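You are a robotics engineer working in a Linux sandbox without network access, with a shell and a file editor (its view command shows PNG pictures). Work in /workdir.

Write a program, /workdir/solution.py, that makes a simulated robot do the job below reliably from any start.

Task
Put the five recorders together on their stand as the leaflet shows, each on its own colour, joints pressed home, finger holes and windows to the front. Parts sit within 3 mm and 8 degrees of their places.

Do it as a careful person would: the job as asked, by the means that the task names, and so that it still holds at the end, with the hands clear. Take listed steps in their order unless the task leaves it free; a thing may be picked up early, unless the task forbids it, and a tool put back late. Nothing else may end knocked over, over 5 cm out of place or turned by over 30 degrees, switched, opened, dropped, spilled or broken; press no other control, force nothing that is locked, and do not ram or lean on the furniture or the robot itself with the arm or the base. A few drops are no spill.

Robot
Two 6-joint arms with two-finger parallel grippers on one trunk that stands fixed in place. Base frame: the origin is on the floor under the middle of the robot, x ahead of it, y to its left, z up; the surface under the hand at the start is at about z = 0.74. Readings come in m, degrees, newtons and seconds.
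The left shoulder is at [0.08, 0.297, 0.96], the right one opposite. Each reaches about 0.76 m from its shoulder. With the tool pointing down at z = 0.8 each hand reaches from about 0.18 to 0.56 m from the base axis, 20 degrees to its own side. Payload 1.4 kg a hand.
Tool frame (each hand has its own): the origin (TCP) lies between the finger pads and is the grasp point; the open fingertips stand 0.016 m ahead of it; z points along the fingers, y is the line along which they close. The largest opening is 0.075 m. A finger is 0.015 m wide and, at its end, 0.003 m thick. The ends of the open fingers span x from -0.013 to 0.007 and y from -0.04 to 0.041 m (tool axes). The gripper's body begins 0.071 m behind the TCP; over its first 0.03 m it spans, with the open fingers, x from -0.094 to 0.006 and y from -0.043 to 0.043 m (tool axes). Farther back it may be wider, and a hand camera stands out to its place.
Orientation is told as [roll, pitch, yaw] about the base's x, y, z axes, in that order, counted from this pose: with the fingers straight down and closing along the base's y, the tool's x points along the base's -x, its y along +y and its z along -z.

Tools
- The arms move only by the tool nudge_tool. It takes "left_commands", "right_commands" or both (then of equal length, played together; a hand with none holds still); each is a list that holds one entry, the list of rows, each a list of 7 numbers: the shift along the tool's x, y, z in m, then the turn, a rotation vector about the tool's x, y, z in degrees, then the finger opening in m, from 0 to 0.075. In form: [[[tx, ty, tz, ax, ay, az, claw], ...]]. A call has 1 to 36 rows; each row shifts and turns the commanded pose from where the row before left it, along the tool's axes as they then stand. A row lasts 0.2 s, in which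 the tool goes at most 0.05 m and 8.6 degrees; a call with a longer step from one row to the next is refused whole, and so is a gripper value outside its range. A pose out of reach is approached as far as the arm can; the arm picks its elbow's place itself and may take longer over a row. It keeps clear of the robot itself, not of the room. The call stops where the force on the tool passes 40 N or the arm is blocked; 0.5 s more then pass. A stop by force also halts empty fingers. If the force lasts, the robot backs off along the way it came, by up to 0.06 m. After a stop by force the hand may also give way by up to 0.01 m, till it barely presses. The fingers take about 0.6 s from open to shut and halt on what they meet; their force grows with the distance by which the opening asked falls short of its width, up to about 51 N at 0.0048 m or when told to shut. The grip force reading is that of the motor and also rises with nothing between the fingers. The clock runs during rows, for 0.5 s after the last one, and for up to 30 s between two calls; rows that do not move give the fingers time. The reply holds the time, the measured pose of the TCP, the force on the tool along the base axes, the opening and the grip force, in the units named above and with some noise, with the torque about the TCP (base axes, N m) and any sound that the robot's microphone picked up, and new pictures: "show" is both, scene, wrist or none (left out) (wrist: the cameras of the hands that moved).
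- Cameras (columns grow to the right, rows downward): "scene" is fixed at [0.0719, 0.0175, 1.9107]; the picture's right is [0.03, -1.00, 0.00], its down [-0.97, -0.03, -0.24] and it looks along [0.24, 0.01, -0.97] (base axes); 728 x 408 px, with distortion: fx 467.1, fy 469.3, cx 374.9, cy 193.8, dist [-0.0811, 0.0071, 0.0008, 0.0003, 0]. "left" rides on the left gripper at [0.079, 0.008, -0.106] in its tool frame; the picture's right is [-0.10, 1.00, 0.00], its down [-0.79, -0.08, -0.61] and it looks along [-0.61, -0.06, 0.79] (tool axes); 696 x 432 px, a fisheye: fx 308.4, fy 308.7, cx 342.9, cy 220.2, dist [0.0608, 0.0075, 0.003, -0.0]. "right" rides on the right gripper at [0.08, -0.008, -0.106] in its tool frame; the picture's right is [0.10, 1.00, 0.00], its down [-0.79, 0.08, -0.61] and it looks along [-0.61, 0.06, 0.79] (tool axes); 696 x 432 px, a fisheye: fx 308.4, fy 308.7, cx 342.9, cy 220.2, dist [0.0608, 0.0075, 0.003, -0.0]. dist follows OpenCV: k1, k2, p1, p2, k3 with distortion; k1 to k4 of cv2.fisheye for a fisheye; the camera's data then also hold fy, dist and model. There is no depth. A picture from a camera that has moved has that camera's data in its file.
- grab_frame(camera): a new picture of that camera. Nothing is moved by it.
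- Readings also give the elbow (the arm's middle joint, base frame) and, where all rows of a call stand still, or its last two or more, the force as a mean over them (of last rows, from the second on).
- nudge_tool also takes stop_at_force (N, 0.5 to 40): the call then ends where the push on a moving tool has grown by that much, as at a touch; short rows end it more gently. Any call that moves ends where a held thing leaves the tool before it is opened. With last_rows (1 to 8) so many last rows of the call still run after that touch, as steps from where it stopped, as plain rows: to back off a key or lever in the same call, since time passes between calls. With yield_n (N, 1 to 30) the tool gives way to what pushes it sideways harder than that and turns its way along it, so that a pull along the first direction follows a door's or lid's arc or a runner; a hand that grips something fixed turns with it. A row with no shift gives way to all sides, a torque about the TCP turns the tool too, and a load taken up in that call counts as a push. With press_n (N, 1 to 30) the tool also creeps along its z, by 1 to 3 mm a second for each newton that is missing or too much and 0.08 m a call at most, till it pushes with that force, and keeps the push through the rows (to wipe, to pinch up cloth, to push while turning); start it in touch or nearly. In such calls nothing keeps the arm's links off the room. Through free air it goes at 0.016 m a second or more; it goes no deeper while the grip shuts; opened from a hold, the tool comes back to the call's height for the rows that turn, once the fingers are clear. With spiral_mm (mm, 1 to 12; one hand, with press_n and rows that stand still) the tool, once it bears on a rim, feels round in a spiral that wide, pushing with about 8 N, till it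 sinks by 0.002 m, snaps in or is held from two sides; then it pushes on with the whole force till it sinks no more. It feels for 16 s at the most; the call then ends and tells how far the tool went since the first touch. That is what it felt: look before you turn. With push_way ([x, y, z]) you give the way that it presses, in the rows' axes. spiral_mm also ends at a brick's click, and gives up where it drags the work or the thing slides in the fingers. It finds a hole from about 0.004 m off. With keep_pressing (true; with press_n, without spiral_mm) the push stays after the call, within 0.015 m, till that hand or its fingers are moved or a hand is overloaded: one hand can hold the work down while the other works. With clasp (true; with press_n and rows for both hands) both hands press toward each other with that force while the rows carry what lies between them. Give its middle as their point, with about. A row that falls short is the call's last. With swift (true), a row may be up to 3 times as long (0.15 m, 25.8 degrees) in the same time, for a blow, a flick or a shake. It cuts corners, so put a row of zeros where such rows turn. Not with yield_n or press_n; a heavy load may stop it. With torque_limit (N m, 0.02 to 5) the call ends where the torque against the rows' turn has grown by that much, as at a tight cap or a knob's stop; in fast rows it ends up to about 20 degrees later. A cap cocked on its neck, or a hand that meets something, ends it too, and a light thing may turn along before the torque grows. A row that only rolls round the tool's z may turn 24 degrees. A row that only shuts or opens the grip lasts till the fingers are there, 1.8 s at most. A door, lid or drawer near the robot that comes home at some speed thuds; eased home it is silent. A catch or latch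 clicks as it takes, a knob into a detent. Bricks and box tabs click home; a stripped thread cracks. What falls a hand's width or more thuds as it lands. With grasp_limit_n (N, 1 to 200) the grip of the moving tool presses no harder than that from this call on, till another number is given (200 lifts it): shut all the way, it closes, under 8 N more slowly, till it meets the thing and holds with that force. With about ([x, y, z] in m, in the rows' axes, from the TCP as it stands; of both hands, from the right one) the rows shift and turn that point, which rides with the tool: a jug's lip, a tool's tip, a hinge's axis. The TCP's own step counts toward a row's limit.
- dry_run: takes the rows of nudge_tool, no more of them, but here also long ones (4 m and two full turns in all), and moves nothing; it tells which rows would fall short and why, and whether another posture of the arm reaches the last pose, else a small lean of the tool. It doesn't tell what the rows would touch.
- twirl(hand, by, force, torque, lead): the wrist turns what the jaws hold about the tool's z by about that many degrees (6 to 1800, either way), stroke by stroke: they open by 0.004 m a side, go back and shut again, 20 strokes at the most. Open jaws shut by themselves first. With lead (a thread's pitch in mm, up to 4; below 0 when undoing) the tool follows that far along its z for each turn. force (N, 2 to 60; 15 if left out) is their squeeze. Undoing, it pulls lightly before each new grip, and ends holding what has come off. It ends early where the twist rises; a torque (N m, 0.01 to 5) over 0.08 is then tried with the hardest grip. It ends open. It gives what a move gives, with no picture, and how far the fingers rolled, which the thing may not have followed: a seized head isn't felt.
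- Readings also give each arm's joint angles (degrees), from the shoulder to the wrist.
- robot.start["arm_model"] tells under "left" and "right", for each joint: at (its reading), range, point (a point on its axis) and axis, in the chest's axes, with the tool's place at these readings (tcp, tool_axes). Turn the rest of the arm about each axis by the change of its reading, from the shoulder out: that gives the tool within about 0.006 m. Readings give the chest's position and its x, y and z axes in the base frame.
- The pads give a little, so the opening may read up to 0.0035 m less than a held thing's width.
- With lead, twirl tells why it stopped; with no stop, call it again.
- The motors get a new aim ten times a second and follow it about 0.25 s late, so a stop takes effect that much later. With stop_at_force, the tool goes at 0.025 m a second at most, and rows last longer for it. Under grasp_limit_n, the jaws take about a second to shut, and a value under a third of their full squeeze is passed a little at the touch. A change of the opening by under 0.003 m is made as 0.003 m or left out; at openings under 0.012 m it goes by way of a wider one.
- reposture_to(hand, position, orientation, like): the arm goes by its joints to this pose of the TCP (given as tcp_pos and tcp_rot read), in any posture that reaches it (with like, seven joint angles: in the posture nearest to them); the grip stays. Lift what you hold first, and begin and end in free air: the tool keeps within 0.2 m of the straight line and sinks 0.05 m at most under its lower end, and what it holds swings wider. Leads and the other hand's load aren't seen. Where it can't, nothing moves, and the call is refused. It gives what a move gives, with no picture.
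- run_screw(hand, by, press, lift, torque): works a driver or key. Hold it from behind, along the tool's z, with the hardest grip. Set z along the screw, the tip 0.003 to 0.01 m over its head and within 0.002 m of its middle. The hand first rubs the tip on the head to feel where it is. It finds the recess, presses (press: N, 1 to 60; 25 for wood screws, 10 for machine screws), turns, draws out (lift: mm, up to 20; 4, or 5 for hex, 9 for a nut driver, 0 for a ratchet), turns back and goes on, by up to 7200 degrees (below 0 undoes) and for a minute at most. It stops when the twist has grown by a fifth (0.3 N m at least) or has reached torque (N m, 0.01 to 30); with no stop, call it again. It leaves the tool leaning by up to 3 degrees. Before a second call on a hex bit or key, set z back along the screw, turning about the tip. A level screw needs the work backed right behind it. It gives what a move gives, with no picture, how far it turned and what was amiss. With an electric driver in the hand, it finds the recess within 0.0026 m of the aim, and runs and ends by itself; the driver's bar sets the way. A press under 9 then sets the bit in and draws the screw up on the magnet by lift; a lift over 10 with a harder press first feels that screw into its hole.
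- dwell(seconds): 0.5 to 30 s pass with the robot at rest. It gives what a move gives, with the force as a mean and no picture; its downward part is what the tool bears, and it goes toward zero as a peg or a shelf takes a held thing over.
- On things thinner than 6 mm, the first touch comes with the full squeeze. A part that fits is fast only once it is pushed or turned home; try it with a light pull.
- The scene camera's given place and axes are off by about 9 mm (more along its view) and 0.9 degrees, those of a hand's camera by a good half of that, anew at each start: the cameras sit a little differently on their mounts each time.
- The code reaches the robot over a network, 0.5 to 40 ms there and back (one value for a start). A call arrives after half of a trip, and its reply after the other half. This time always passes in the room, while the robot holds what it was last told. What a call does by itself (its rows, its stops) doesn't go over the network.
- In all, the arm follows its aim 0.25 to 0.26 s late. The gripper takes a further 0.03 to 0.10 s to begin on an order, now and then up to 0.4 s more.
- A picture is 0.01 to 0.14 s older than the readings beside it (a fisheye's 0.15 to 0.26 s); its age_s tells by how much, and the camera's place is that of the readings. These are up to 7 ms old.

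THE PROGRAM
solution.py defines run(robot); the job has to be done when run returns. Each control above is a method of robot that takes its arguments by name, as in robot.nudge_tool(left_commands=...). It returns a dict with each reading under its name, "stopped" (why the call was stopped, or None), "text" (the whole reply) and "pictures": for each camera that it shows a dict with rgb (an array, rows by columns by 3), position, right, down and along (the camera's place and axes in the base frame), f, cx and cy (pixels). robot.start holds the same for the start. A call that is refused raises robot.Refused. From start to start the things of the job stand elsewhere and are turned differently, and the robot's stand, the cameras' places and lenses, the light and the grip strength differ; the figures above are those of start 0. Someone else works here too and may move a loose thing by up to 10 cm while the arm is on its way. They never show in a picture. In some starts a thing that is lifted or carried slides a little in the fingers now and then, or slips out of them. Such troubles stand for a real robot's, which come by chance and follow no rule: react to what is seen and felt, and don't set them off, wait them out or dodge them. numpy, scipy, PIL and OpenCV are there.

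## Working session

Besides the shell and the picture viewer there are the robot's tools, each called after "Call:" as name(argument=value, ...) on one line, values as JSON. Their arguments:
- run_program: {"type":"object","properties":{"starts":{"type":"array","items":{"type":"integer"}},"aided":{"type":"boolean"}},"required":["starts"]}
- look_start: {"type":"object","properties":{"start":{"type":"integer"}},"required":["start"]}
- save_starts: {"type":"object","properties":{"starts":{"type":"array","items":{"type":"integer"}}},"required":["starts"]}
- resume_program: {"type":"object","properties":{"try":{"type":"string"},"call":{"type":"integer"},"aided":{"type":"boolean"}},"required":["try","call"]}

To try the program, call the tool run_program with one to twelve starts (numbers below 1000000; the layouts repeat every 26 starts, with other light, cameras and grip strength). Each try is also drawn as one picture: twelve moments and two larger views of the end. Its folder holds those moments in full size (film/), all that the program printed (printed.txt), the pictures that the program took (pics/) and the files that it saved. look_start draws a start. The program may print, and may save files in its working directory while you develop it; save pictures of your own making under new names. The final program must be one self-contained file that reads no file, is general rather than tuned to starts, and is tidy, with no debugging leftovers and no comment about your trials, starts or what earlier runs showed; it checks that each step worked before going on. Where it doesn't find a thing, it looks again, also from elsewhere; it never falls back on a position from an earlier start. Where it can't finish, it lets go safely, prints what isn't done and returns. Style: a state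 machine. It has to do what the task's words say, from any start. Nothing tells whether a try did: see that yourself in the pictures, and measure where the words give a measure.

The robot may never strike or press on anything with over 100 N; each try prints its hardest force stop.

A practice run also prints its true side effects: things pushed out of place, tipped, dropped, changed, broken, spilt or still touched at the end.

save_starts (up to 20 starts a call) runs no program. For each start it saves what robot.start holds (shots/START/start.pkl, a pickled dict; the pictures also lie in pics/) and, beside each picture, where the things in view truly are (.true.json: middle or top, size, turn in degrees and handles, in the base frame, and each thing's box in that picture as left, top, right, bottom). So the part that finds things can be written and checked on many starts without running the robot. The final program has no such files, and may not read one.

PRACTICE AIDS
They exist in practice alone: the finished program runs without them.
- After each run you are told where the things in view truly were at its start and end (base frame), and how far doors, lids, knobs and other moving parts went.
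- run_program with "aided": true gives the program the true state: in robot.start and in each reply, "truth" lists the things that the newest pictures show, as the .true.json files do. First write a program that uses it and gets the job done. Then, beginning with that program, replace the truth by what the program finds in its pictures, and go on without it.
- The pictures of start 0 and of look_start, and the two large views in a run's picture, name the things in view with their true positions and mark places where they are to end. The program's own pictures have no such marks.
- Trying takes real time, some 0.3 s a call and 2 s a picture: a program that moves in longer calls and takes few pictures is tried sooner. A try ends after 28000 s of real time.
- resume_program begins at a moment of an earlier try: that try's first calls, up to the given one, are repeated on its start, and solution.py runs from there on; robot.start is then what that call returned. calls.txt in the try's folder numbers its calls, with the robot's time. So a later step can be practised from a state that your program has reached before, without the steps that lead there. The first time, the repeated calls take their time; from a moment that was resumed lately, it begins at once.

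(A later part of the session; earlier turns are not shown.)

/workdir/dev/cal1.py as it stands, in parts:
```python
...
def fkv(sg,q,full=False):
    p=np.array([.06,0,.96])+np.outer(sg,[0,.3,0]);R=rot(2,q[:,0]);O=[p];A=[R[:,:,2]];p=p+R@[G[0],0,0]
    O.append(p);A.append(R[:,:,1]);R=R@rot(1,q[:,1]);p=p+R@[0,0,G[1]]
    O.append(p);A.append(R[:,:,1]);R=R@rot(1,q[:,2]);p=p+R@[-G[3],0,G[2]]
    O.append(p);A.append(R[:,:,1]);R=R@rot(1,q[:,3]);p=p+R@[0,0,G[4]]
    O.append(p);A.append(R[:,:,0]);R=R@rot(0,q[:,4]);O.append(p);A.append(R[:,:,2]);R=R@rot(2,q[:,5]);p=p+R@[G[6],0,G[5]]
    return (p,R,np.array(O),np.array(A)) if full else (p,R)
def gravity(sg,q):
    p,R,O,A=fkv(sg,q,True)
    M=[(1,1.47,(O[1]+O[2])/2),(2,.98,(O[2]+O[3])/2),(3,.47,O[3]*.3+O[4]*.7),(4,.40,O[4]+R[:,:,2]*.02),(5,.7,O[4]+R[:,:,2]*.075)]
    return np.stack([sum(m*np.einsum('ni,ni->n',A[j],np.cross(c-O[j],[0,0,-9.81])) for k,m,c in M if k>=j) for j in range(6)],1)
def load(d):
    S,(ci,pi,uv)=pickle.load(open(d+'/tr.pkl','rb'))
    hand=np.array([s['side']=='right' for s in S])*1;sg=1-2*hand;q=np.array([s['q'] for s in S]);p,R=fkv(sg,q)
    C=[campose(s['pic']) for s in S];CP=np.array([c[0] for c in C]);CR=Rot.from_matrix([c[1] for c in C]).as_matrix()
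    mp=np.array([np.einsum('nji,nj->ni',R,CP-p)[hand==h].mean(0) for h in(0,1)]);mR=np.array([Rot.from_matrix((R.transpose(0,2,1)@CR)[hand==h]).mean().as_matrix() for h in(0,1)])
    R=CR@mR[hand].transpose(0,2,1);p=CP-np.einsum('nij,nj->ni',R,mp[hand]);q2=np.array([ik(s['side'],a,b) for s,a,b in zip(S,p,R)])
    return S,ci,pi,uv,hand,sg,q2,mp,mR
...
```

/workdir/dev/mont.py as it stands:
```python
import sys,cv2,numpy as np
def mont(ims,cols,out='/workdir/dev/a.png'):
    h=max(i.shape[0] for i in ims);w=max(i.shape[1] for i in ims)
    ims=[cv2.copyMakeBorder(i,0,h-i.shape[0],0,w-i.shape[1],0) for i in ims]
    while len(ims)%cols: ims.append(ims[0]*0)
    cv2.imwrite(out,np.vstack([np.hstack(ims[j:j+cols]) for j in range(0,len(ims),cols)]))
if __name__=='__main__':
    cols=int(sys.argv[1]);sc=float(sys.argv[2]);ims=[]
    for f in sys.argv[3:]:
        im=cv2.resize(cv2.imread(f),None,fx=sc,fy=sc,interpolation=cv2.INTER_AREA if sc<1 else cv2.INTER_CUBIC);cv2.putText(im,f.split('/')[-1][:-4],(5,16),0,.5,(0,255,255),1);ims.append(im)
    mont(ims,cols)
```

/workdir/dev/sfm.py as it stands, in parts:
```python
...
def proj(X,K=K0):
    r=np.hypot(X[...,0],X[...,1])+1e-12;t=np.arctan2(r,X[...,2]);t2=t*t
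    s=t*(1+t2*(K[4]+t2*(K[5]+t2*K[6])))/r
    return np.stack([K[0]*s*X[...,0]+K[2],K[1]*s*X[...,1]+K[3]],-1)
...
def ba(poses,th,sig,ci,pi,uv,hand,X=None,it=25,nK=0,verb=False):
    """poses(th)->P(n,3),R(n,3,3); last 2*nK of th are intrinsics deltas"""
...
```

```bash
cd /workdir/dev; cat > id1.py <<'E'
from cal1 import *
def jac(sg,q):
    p,R,O,A=fkv(sg,q,True);return np.concatenate([np.cross(A,p-O),A],2).transpose(1,2,0)
def moves(d,side):
    M=[l for l in pickle.load(open(d+'/log.pkl','rb')) if l['kind']=='move' and l['side']==side]
    q=np.array([l['q'] for l in M]);lead=np.array([l['qs'][-1] for l in M])-q;dq=q-np.array([l['q0'] for l in M]);sg=np.full(len(q),1 if side=='left' else -1)
    W=np.array([l['rep'][side+'_force']+l['rep'][side+'_ft_torque'] for l in M]);tau=np.einsum('nij,ni->nj',jac(sg,q),W)
    return q,lead,dq,W,tau,gravity(sg,q)
if __name__=='__main__':
  for d in('006_start0','006_start2'):
    for side in('left','right'):
        q,lead,dq,W,tau,g=moves('../runs/'+d,side);print(d,side)
        for j in range(6):
            m=np.abs(dq[:,j])>.05;s=np.sign(dq[m,j])
            A=np.c_[s*0+1,s,g[m,j],s*np.abs(g[m,j])];y=np.degrees(lead[m,j]);c=np.linalg.lstsq(A,y,rcond=1e-6)[0]
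            B=np.c_[A,y];c2=np.linalg.lstsq(B,tau[m,j],rcond=1e-6)[0]
            print(j,'lead',c,(y-A@c).std().round(2),'  tau',c2,(tau[m,j]-B@c2).std().round(2),'g',g[:,j].min().round(1),g[:,j].max().round(1))
  q,lead,dq,W,tau,g=moves('../runs/009_start0','right')
  for i in list(range(8,28))+list(range(50,64)): print(i,np.degrees(lead[i]),np.degrees(dq[i]),tau[i])
E
python3 id1.py
```

```text
006_start0 left
0 lead [0.02 0.49 0.   0.  ] 0.19   tau [ 0.01 -0.15  0.    0.   -0.35] 0.57 g 0.0 0.0
1 lead [-0.21  0.7  -0.03  0.11] 0.23   tau [-0.19  0.22  0.08 -0.    0.12] 0.59 g 0.4 10.9
2 lead [-0.89  0.8   0.19  0.06] 0.4   tau [ 0.36 -3.46 -0.01  0.32 -0.32] 0.56 g 4.9 6.2
3 lead [-0.07  1.22 -0.15  0.14] 0.26   tau [ 0.01 -0.81  0.71  0.1   0.97] 1.38 g -0.0 1.3
4 lead [ 0.    0.95 -1.36 -0.87] 0.14   tau [-0.01 -0.27  0.06 -0.51  0.42] 0.19 g -0.4 0.5
5 lead [ 0.    1.01  0.   -0.  ] 0.23   tau [ 0.    0.13  0.   -0.   -0.24] 0.18 g -0.0 0.0
006_start0 right
0 lead [-0.02  0.42  0.    0.  ] 0.14   tau [-0.03 -0.46  0.    0.    0.56] 0.65 g 0.0 0.0
1 lead [ 0.35  0.51 -0.07  0.11] 0.31   tau [ 0.06  0.31  0.02 -0.02  0.35] 0.61 g -0.5 12.4
2 lead [ 2.21 -1.1  -0.43  0.38] 0.53   tau [ 1.33 -3.   -0.2   0.24 -0.42] 0.5 g 5.0 6.5
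3 lead [-0.02  0.92  0.03  0.21] 0.33   tau [ 0.67  1.78 -0.36 -0.89 -0.37] 1.21 g 0.0 1.4
4 lead [-0.04  0.86  0.17  0.57] 0.14   tau [ 0.02 -0.02 -0.1  -0.13  0.09] 0.17 g -0.5 0.5
5 lead [-0.04  0.84  0.   -0.  ] 0.17   tau [-0.06 -0.35 -0.    0.    0.27] 0.17 g -0.0 0.0
006_start2 left
0 lead [0.03 0.52 0.   0.  ] 0.17   tau [ 0.06  0.01  0.    0.   -0.73] 0.57 g 0.0 0.0
1 lead [-0.31  0.55 -0.03  0.11] 0.26   tau [-0.28  0.58  0.04  0.08 -0.6 ] 0.67 g 0.4 10.9
2 lead [-0.74  0.65  0.16  0.08] 0.39   tau [-0.21 -4.15  0.07  0.36  0.07] 0.6 g 4.9 6.2
3 lead [ 0.01  1.15 -0.09  0.29] 0.28   tau [-0.12  1.42  0.73  0.16 -0.77] 1.33 g -0.0 1.3
4 lead [0.07 0.91 0.15 0.32] 0.15   tau [-0.02 -0.02 -0.6  -0.8   0.13] 0.19 g -0.4 0.5
5 lead [ 0.06  0.98 -0.   -0.  ] 0.25   tau [ 0.01  0.01 -0.   -0.   -0.12] 0.18 g -0.0 0.0
006_start2 right
0 lead [-0.05  0.49  0.    0.  ] 0.13   tau [-0.   -0.27  0.    0.    0.1 ] 0.72 g 0.0 0.0
1 lead [ 0.38  0.9  -0.08  0.08] 0.31   tau [ 0.1   0.27  0.02 -0.05  0.55] 0.71 g -0.5 12.5
2 lead [ 1.76  0.66 -0.35  0.08] 0.57   tau [-2.2  -1.84  0.42 -0.01 -0.4 ] 0.61 g 5.0 6.5
3 lead [ 0.16  0.91 -0.11  0.24] 0.37   tau [ 0.48  1.96 -0.35 -1.54 -0.13] 1.37 g 0.0 1.4
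4 lead [-0.02  0.95 -0.03  0.15] 0.13   tau [ 0.01 -0.08 -0.06 -0.31  0.2 ] 0.19 g -0.5 0.5
5 lead [-0.02  0.78  0.    0.  ] 0.2   tau [-0.07 -0.18 -0.   -0.    0.08] 0.2 g -0.0 0.0
8 [ 0.4   1.39  1.18 -1.73  0.73  0.83] [ 0.1  0.7  3.3 -4.3  0.4  0.4] [-0.29 -1.98 -1.4  -0.44  0.07 -0.15]
9 [ 0.4   1.67  0.85 -1.4  -0.56  0.73] [ 0.   0.   0.7 -0.8 -0.5  0.1] [-0.99 -1.44 -0.47  0.23  0.34 -0.09]
10 [ 0.4   1.66 -1.18  0.66  0.67 -0.88] [ 0.   0.3 -0.1  0.7  0.3 -0.1] [-0.53  0.92  2.88  2.45  0.08 -0.03]
11 [ 0.4   1.9  -1.6   0.9   0.67 -0.88] [ 0.   3.6 -7.   3.3  0.   0. ] [-0.55  1.95  3.8   3.12  0.1  -0.08]
12 [ 0.4   1.45 -0.88 -1.36  0.67 -0.88] [ 0.   0.7 -1.3  0.1  0.   0. ] [-0.46  1.39  3.16  2.8   0.06 -0.08]
13 [ 0.3  -1.25  0.76 -1.56  0.86 -0.88] [ 0.1 -0.2  2.2 -1.4  0.2  0. ] [-0.18 -1.32 -2.71 -2.22 -0.05  0.1 ]
14 [ 0.3   1.23  1.3  -1.29 -0.89 -0.88] [ 0.   0.1  0.8 -2.  -0.2  0. ] [ 0.43 -2.14 -1.67 -0.71 -0.09  0.1 ]
15 [ 0.3   1.68  1.31  0.02 -0.89 -0.68] [ 0.   0.   1.  -2.7  0.  -0.2] [-0.23 -4.17 -3.65 -1.76  0.09  0.05]
16 [ 0.3   2.01  2.04 -0.74 -0.79 -0.48] [ 0.   0.1  0.2 -0.6 -0.1 -0.2] [-0.45 -3.39 -2.59 -1.03  0.21  0.02]
17 [ 0.3   2.54  2.08 -0.06 -0.99  1.08] [ 0.   0.   0.8 -2.   0.2  0. ] [-0.36 -3.31 -2.17 -0.67  0.2  -0.08]
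18 [ 0.2   3.06  1.75  1.26 -1.19  0.99] [ 0.1  0.   1.1 -2.6  0.2  0.1] [-0.28 -3.18 -1.67 -0.25  0.18 -0.12]
19 [ 0.2   3.62  1.77  3.7  -1.36  1.09] [ 0.   0.   0.6 -1.3  0.2  0. ] [ 0.12 -4.2  -2.87 -1.02  0.08 -0.08]
20 [ 0.2   3.6   2.2   3.19 -1.36  1.09] [ 0.   0.1  0.1 -0.1  0.   0. ] [-0.31 -4.19 -2.99 -1.13  0.16 -0.15]
21 [ 0.31  3.77  2.24  3.68 -1.35  1.09] [-0.1 -0.1  0.5 -1.1  0.   0. ] [ 0.09 -4.82 -3.45 -1.3   0.06 -0.11]
22 [ 0.31  3.75  2.77  3.17 -1.35  1.1 ] [ 0.   0.1  0.  -0.1  0.   0. ] [ 0.33 -5.13 -3.61 -1.31  0.02 -0.04]
23 [ 0.32  3.82  2.61  3.85 -1.35  1.  ] [ 0.   0.   0.7 -1.3  0.   0.1] [-0.27 -5.53 -3.73 -1.27  0.14 -0.07]
24 [ 0.32  3.9   2.65  4.44 -1.35  1.01] [ 0.   0.   0.5 -1.2  0.   0. ] [-0.66 -6.07 -4.34 -1.63  0.27 -0.15]
25 [-0.2   2.19 -2.49  2.33 -0.88  0.88] [ -0.4   8.1 -20.   18.8  -0.5   0.1] [-0.11  1.7   3.09  2.82  0.09 -0.14]
26 [-0.2   1.79 -1.49  1.23 -0.88  0.78] [ 0.   0.4 -1.   1.1  0.   0.1] [ 0.3   1.91  3.39  3.13  0.03 -0.14]
27 [-0.2  -1.51 -0.13 -0.19 -0.58  0.58] [ 0.  -8.9 14.4 -4.8 -0.5  0.2] [ 0.47 -1.2  -2.68 -2.26 -0.1   0.08]
50 [ 0.4   1.28  1.81 -2.32  0.77  0.53] [ 0.   0.1  0.3 -0.5  0.   0. ] [-0.38 -1.96 -1.34 -0.51  0.11 -0.07]
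51 [ 0.4   1.08  1.9  -2.32  0.77  0.53] [ 0.   0.3  0.4 -0.6  0.   0. ] [-0.26 -1.99 -1.42 -0.57  0.07 -0.08]
52 [ 0.41  1.19  1.7  -2.22  0.78  0.53] [ 0.   0.   0.7 -0.7  0.   0. ] [-0.4  -1.6  -1.11 -0.43  0.1  -0.1 ]
53 [ 0.41  1.3   1.29 -2.02  0.78  0.53] [ 0.   0.   0.9 -0.8  0.   0. ] [-0.06 -1.61 -1.15 -0.46  0.05 -0.09]
54 [ 0.42  1.4   1.28 -2.02  0.79  0.54] [ 0.   0.   0.5 -0.6  0.   0. ] [-0.82 -1.4  -1.1  -0.45  0.2  -0.13]
55 [ 0.42  1.41  1.17 -2.02  0.79  0.54] [ 0.   0.1  0.6 -0.6  0.   0. ] [ 0.2  -1.67 -1.38 -0.64 -0.06 -0.03]
56 [ 0.43  1.52  1.47 -2.32  0.79  0.54] [ 0.   0.   0.2 -0.3  0.   0. ] [-0.15 -1.97 -1.33 -0.51  0.05 -0.05]
57 [ 0.43  1.62  1.26 -2.12  0.8   0.54] [ 0.   0.   0.7 -0.8  0.   0. ] [-0.38 -1.86 -1.38 -0.57  0.1  -0.12]
58 [ 0.43  1.53  1.25 -2.12  0.7   0.55] [ 0.   0.2  0.5 -0.6  0.1  0. ] [ 0.26 -1.76 -1.35 -0.61 -0.06 -0.01]
59 [ 0.44  1.44  1.15 -2.12  0.7   0.55] [ 0.   0.2  0.6 -0.6  0.   0. ] [ 0.02 -1.84 -1.44 -0.63 -0.   -0.06]
60 [ 0.44  1.45  1.54 -2.22  0.71  0.55] [ 0.   0.1  0.1 -0.5  0.   0. ] [ 0.23 -1.59 -1.19 -0.47 -0.06 -0.05]
61 [ 0.44 -1.41  0.68 -1.05 -0.86 -0.88] [ 0.  -0.1  0.5 -0.3 -0.4 -0.3] [-0.39  0.23 -0.68 -0.58  0.    0.09]
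62 [ 0.44 -1.41  0.68 -1.05 -0.76 -0.88] [ 0.   0.   0.   0.  -0.1  0. ] [-0.45  0.09 -0.93 -0.73  0.    0.09]
63 [ 0.5  -2.34  1.54 -1.29  1.    0.8 ] [  2.1 -12.5  16.4  -3.2   1.8   1.1] [-0.05 -0.27 -2.33 -1.51 -0.29  0.03]
```

```bash
cd /workdir/dev; cat > cal4.py <<'E'
from cal1 import *
KP=np.array([80,80,80,10,10,10.])
for d in sys.argv[1:]:
    S,ci,pi,uv,hand,sg,q,mp,mR=load(d);g=gravity(sg,q);lead=np.array([s['qc'] for s in S])-q;tm=KP*lead-g
    def poses(th):
        T=th[:72].reshape(2,6,6)[hand];qq=q+T[:,0]+T[:,1]*g+T[:,2]*KP*lead+T[:,3]*np.tanh(tm/t0)
        if len(th)>100: qq=qq+th[72:72+q.size].reshape(-1,6)
        p,R=fkv(sg,qq);B=Rot.from_rotvec(T[:,5,3:]).as_matrix();o=np.array([.06,0,.96])+np.outer(sg,[0,.3,0])
        p=o+np.einsum('nij,nj->ni',B,p-o)+T[:,5,:3];R=B@R
        return p+np.einsum('nij,nj->ni',R,mp[hand]+T[:,4,:3]),R@Rot.from_rotvec(T[:,4,3:]).as_matrix()@mR[hand]
    X=None;th=np.zeros(82)
    s=np.array([[.05]*6,[.02]*6,[.02]*6,[.003]*6,[.01]*3+[.01]*3,[.005]*3+[.012]*3]);sig=np.r_[s.ravel(),s.ravel(),[5,5,5,5,.02]*2]
    for t0 in(.02,.3,KP*.004,.1):
        th,X,e,sd=ba(poses,th,sig,ci,pi,uv,hand,X,nK=5,it=14);print(t0,np.median(e))
    print(np.hstack([th[:72].reshape(2,6,6)[h]*np.array([[57.3]*6]*4+[[1e3]*3+[57.3]*3]*2) for h in(0,1)]))
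    P0,R0_=poses(th)
    th,X,e,sd=ba(poses,np.r_[th[:72],np.zeros(q.size),th[72:]],np.r_[sig[:72],np.full(q.size,.002),sig[72:]],ci,pi,uv,hand,X,nK=5,it=14);print('free',np.median(e),th[-10:])
    res=np.degrees(th[72:-10].reshape(-1,6));print(res.std(0));P,R=poses(th);print((P-P0).std(0)*1e3,Rot.from_matrix(R@R0_.transpose(0,2,1)).as_rotvec(degrees=True).std(0))
    dq=np.degrees([s['dq'] for s in S]);print([np.corrcoef(res[:,j],dq[:,j])[0,1].round(2) for j in range(6)])
    for i in np.argsort(-np.abs(res).max(1))[:5]: print(i,res[i],dq[i].round(),np.degrees(q[i]).round(),np.degrees(lead[i]))
E
python3 cal4.py ../runs/006_start0 ../runs/006_start2
```

```text
0.02 0.41929623598847776
0.3 0.42322726015463213
[0.32 0.32 0.32 0.04 0.04 0.04] 0.42306850333771573
0.1 0.41232522422652307
[[ 0.91 -0.03  0.97 -0.2   1.12 -2.16  0.44  0.53  0.26 -1.72 -0.47 -2.47]
 [-0.    0.05  0.02  0.37  0.55 -0.   -0.    0.04  0.08  0.09  0.28 -0.  ]
 [-0.02 -0.04 -0.02 -0.28 -0.51 -0.26 -0.03 -0.04 -0.02 -0.41 -0.44  0.24]
 [-0.15  0.   -0.   -0.05 -0.12 -0.12 -0.17  0.   -0.   -0.05 -0.12 -0.2 ]
 [ 5.5   1.58 -4.86 -0.11 -0.09 -0.09 -6.4   0.06  1.28 -0.02  0.23 -0.1 ]
 [ 0.39  0.54 -0.74  0.09  0.05  0.05 -0.39 -0.54  0.74  0.06 -0.05  0.03]]
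free 0.2722210773931414 [ 0.21 -0.08 -1.32 -0.12 -0.    0.22 -0.23 -1.39 -0.19 -0.  ]
[0.04 0.05 0.06 0.07 0.06 0.06]
[1.05 0.46 0.43] [0.08 0.09 0.07]
[np.float64(-0.13), np.float64(-0.09), np.float64(-0.02), np.float64(-0.08), np.float64(-0.03), np.float64(-0.13)]
81 [ 0.02 -0.03  0.2   0.31  0.06 -0.07] [-34.  57. -44. -35. -52. -39.] [34. 38. 80. 21. 12. 37.] [-0.43  1.29 -0.75 -1.12 -0.96 -0.83]
19 [ 0.13  0.01 -0.12  0.09  0.09  0.27] [ -70.   -4.   24.  -33.  -36. -109.] [-18.  -8. 129.  41.  -0. -21.] [-0.53 -1.39  1.07 -1.42 -1.01 -0.9 ]
68 [0.04 0.   0.   0.03 0.26 0.14] [  5. -36.  45. -15. -11. -13.] [49. 14. 96. 33. 17. 23.] [ 0.32 -1.55  0.72 -0.78 -0.83 -0.89]
4 [ 0.02  0.11  0.15 -0.24 -0.02  0.03] [ 41. -43.  45. -11.  43.  50.] [ -9. -40. 136.  50.  28.  50.] [ 0.85 -0.41  1.17 -1.7   1.18  1.62]
23 [-0.01  0.07 -0.18 -0.05 -0.11  0.05] [-21.  26. -67.  41. -32. -54.] [-59.  28.  55.  82. -40. -93.] [-0.66  0.85 -0.37  0.96 -1.3  -1.32]
0.02 0.45831011867810145
0.3 0.4516241078187645
[0.32 0.32 0.32 0.04 0.04 0.04] 0.45178888070033857
0.1 0.45092631238070435
[[-0.92  0.48  0.47 -0.59  0.28  3.37 -0.18  0.89 -0.59  2.61  3.43  0.02]
 [ 0.    0.03 -0.01  0.26  0.47  0.    0.    0.03  0.15  0.16  0.71  0.  ]
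 [-0.06 -0.03 -0.01 -0.28 -0.09 -0.88 -0.07 -0.04 -0.01 -0.16 -0.41  0.47]
 [-0.13 -0.   -0.   -0.05 -0.18 -0.03 -0.13 -0.09  0.   -0.14 -0.09 -0.21]
 [-2.85 -0.69  6.83  0.63  0.01  0.14  5.34 -1.68 -2.94 -0.15 -0.71  0.01]
 [-0.32 -1.15 -0.23 -0.13  0.22 -0.05  0.32  1.15  0.23  0.18 -0.22 -0.01]]
free 0.26428891639578383 [ 0.13 -0.25 -1.14 -0.3  -0.    0.21 -0.38 -1.28 -0.44 -0.  ]
[0.09 0.05 0.08 0.1  0.06 0.08]
[0.69 0.77 0.87] [0.09 0.14 0.18]
[np.float64(0.01), np.float64(-0.05), np.float64(0.05), np.float64(-0.04), np.float64(-0.02), np.float64(-0.1)]
79 [-0.65 -0.13  0.33  0.61  0.01  0.46] [-19.  47. -77.  31.  -3.  -7.] [42. 48. 20. 80. 24. 30.] [-0.15 -0.39  2.13 -0.27 -0.85 -0.79]
26 [-0.06 -0.08  0.15  0.35  0.22  0.1 ] [-10.  -6.  14. -10.  -8.  -8.] [-39. -10. 121.  48. -19. -60.] [-0.7  -1.7   1.11 -0.9  -1.03 -1.26]
86 [-0.14 -0.09  0.05 -0.03 -0.14 -0.27] [ 3.  0.  0. -5. 20. 23.] [68. 22. 89. 59. 51. 89.] [ 0.52  0.76  0.58 -0.71  0.99  0.58]
84 [ 0.1   0.02 -0.23 -0.15  0.08 -0.02] [ -5.  21. -62.  66.  21.  52.] [60. 37. 57. 68. 56. 68.] [-0.5   0.78  0.16  0.03  1.13  0.53]
70 [-0.23  0.03 -0.05 -0.06 -0.1  -0.04] [-26. -40.  54. -28. -52. -78.] [  2. -20. 116.  38. -39. -41.] [-0.8  -1.28  1.02 -1.04 -0.96 -0.88]
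```

```bash
cd /workdir
python3 - <<'E'
import pickle,sys,cv2;sys.path.insert(0,'dev')
from mont import mont
S=[l for l in pickle.load(open('runs/009_start0/log.pkl','rb')) if l['kind']=='shot']
print([(i,s['side'][0],s['tag']) for i,s in enumerate(S)])
mont([S[i]['pic']['rgb'][::-1,::-1,::-1][:,110:-110].copy() for i in (1,4,5,9,12,15)],3)
E
```

```text
[(0, 'r', 'cream foot'), (1, 'r', 'cream foot'), (2, 'r', 'cream foot'), (3, 'r', 'cream foot'), (4, 'r', 'over'), (5, 'l', 'over'), (6, 'r', 'placed'), (7, 'l', 'placed'), (8, 'r', 'cream body'), (9, 'r', 'cream body'), (10, 'r', 'cream body'), (11, 'r', 'cream body'), (12, 'r', 'over'), (13, 'l', 'over'), (14, 'l', 'in'), (15, 'r', 'in'), (16, 'r', 'placed'), (17, 'l', 'placed')]
```

View /workdir/dev/a.png

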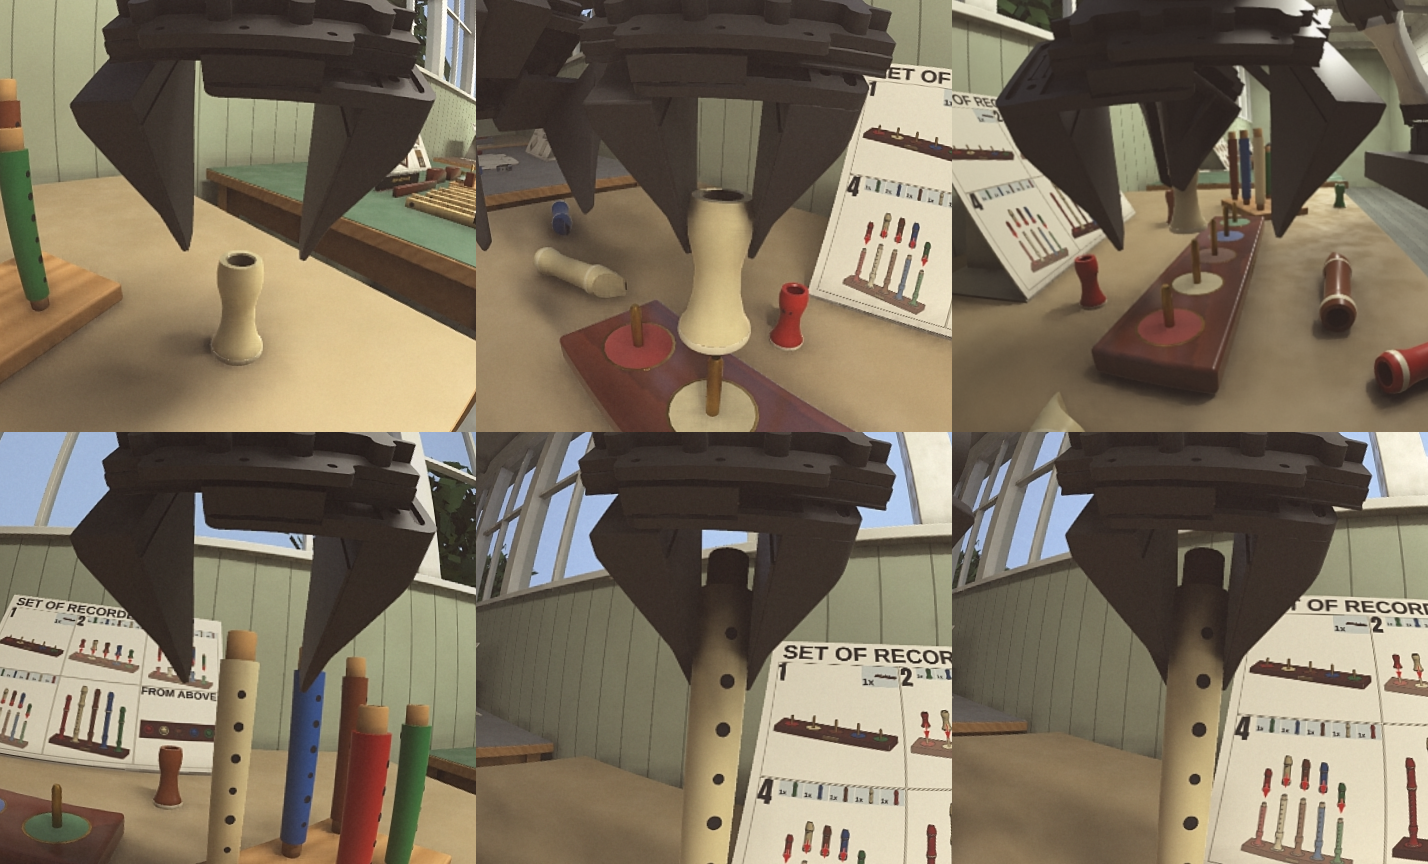

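```bash
cd /workdir/dev; cat > view5.py <<'E'
from view1 import *
S=[l for l in pickle.load(open('../runs/009_start0/log.pkl','rb')) if l['kind']=='shot']
S8=[l for l in pickle.load(open('../runs/008_start0/log.pkl','rb')) if l['kind']=='shot']
ims=[]
for s in (S[1],S8[1]):
    p,R,w=s['tools'][s['side']];im=cv2.resize((255*(s['pic']['rgb']/255.)**.5).astype(np.uint8),None,fx=2,fy=2,interpolation=cv2.INTER_CUBIC)
    def line(pts,c):
        pts=np.array(pts);X=np.concatenate([np.linspace(a,b,10) for a,b in zip(pts,pts[1:])]);uv=proj((p+X@R.T-s['P'])@s['R'],K)*2+.5;cv2.polylines(im,[np.int32(uv*16)],False,c,1,cv2.LINE_AA,4)
    for sg in(1,-1):
        line([(x,sg*w/2,z) for x,z in [(0.006,0.015),(-0.005,0.015),(-0.044,-0.03),(-0.062,-0.045),(-0.085,-0.05),(-0.09,-0.075),(0.007,-0.075),(.006,.015)]],(255,0,0))
        line([(.006,sg*(w/2+.003),.015),(.007,sg*(w/2+.028),-.068),(.007,sg*(w/2+.028),-.075),(.007,sg*w/2,-.075)],(0,255,0))
    line([(.004,-.043,-.08),(.004,.043,-.08),(.0,.043,-.105),(.0,-.043,-.105),(.004,-.043,-.08)],(0,255,255))
    ims.append(im[::-1,::-1,::-1][:560,280:-280])
mont(ims,2)
E
python3 view5.py
```

```text
(no output)
```

View /workdir/dev/a.png

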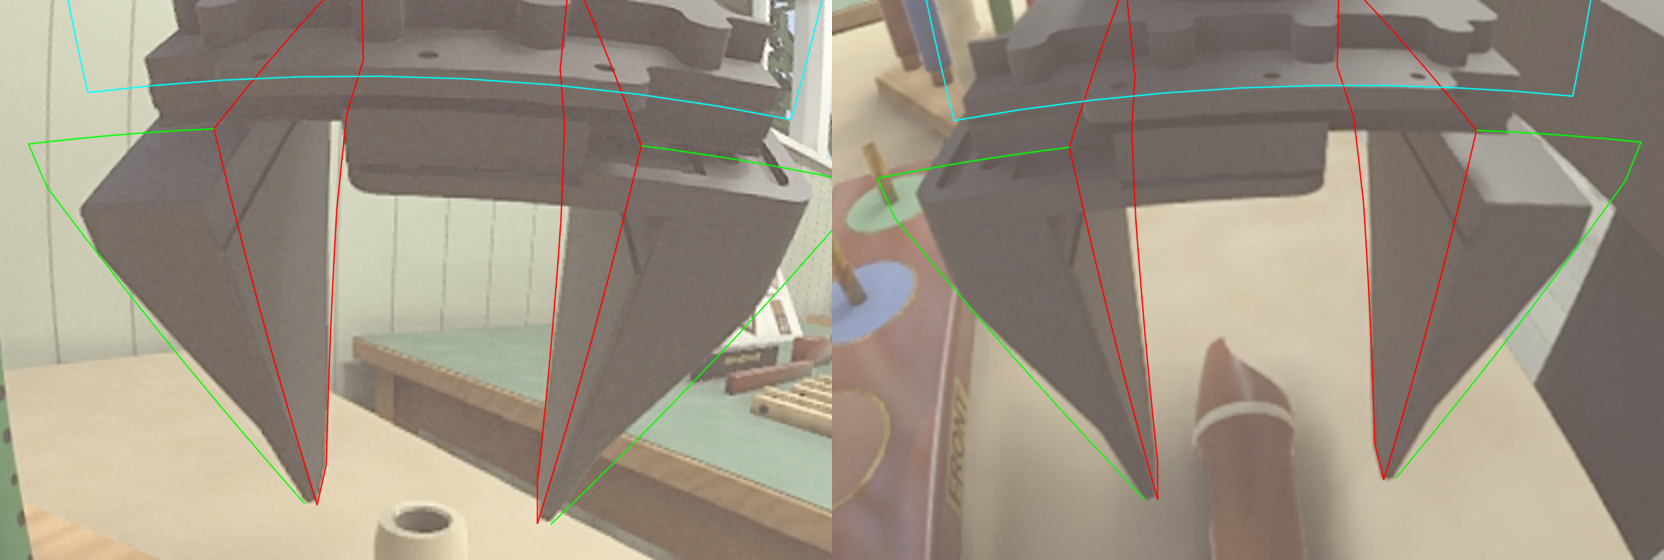

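```bash
cd /workdir; ls; ls dev runs; wc -l dev/*.py
```

```text
dev
pics
runs
shots
solution.py
start0
dev:
a.png
base0.py
base1.py
base2.py
cal0.py
cal1.py
cal2.py
cal3.py
cal4.py
exp3.py
exp4.py
exp5.py
id1.py
kin0.py
kin1.py
lay.png
lay.py
mkcal0.py
mont.py
sfm.py
sheet.py
sheet0.png
sheet1.png
sheet2.png
tri.py
tri2.py
view1.py
view2.py
view3.py
view4.py
view5.py

runs:
002_start1
004_start0
005_start0
006_start0
006_start2
007_start0
008_start0
009_start0
   28 dev/base0.py
   34 dev/base1.py
   40 dev/base2.py
    1 dev/cal0.py
   40 dev/cal1.py
   19 dev/cal2.py
   14 dev/cal3.py
   20 dev/cal4.py
   23 dev/exp3.py
   36 dev/exp4.py
   33 dev/exp5.py
   19 dev/id1.py
   23 dev/kin0.py
   14 dev/kin1.py
   30 dev/lay.py
    9 dev/mkcal0.py
   11 dev/mont.py
   85 dev/sfm.py
   11 dev/sheet.py
   21 dev/tri.py
   13 dev/tri2.py
   23 dev/view1.py
   10 dev/view2.py
   14 dev/view3.py
   12 dev/view4.py
   14 dev/view5.py
  597 total
```

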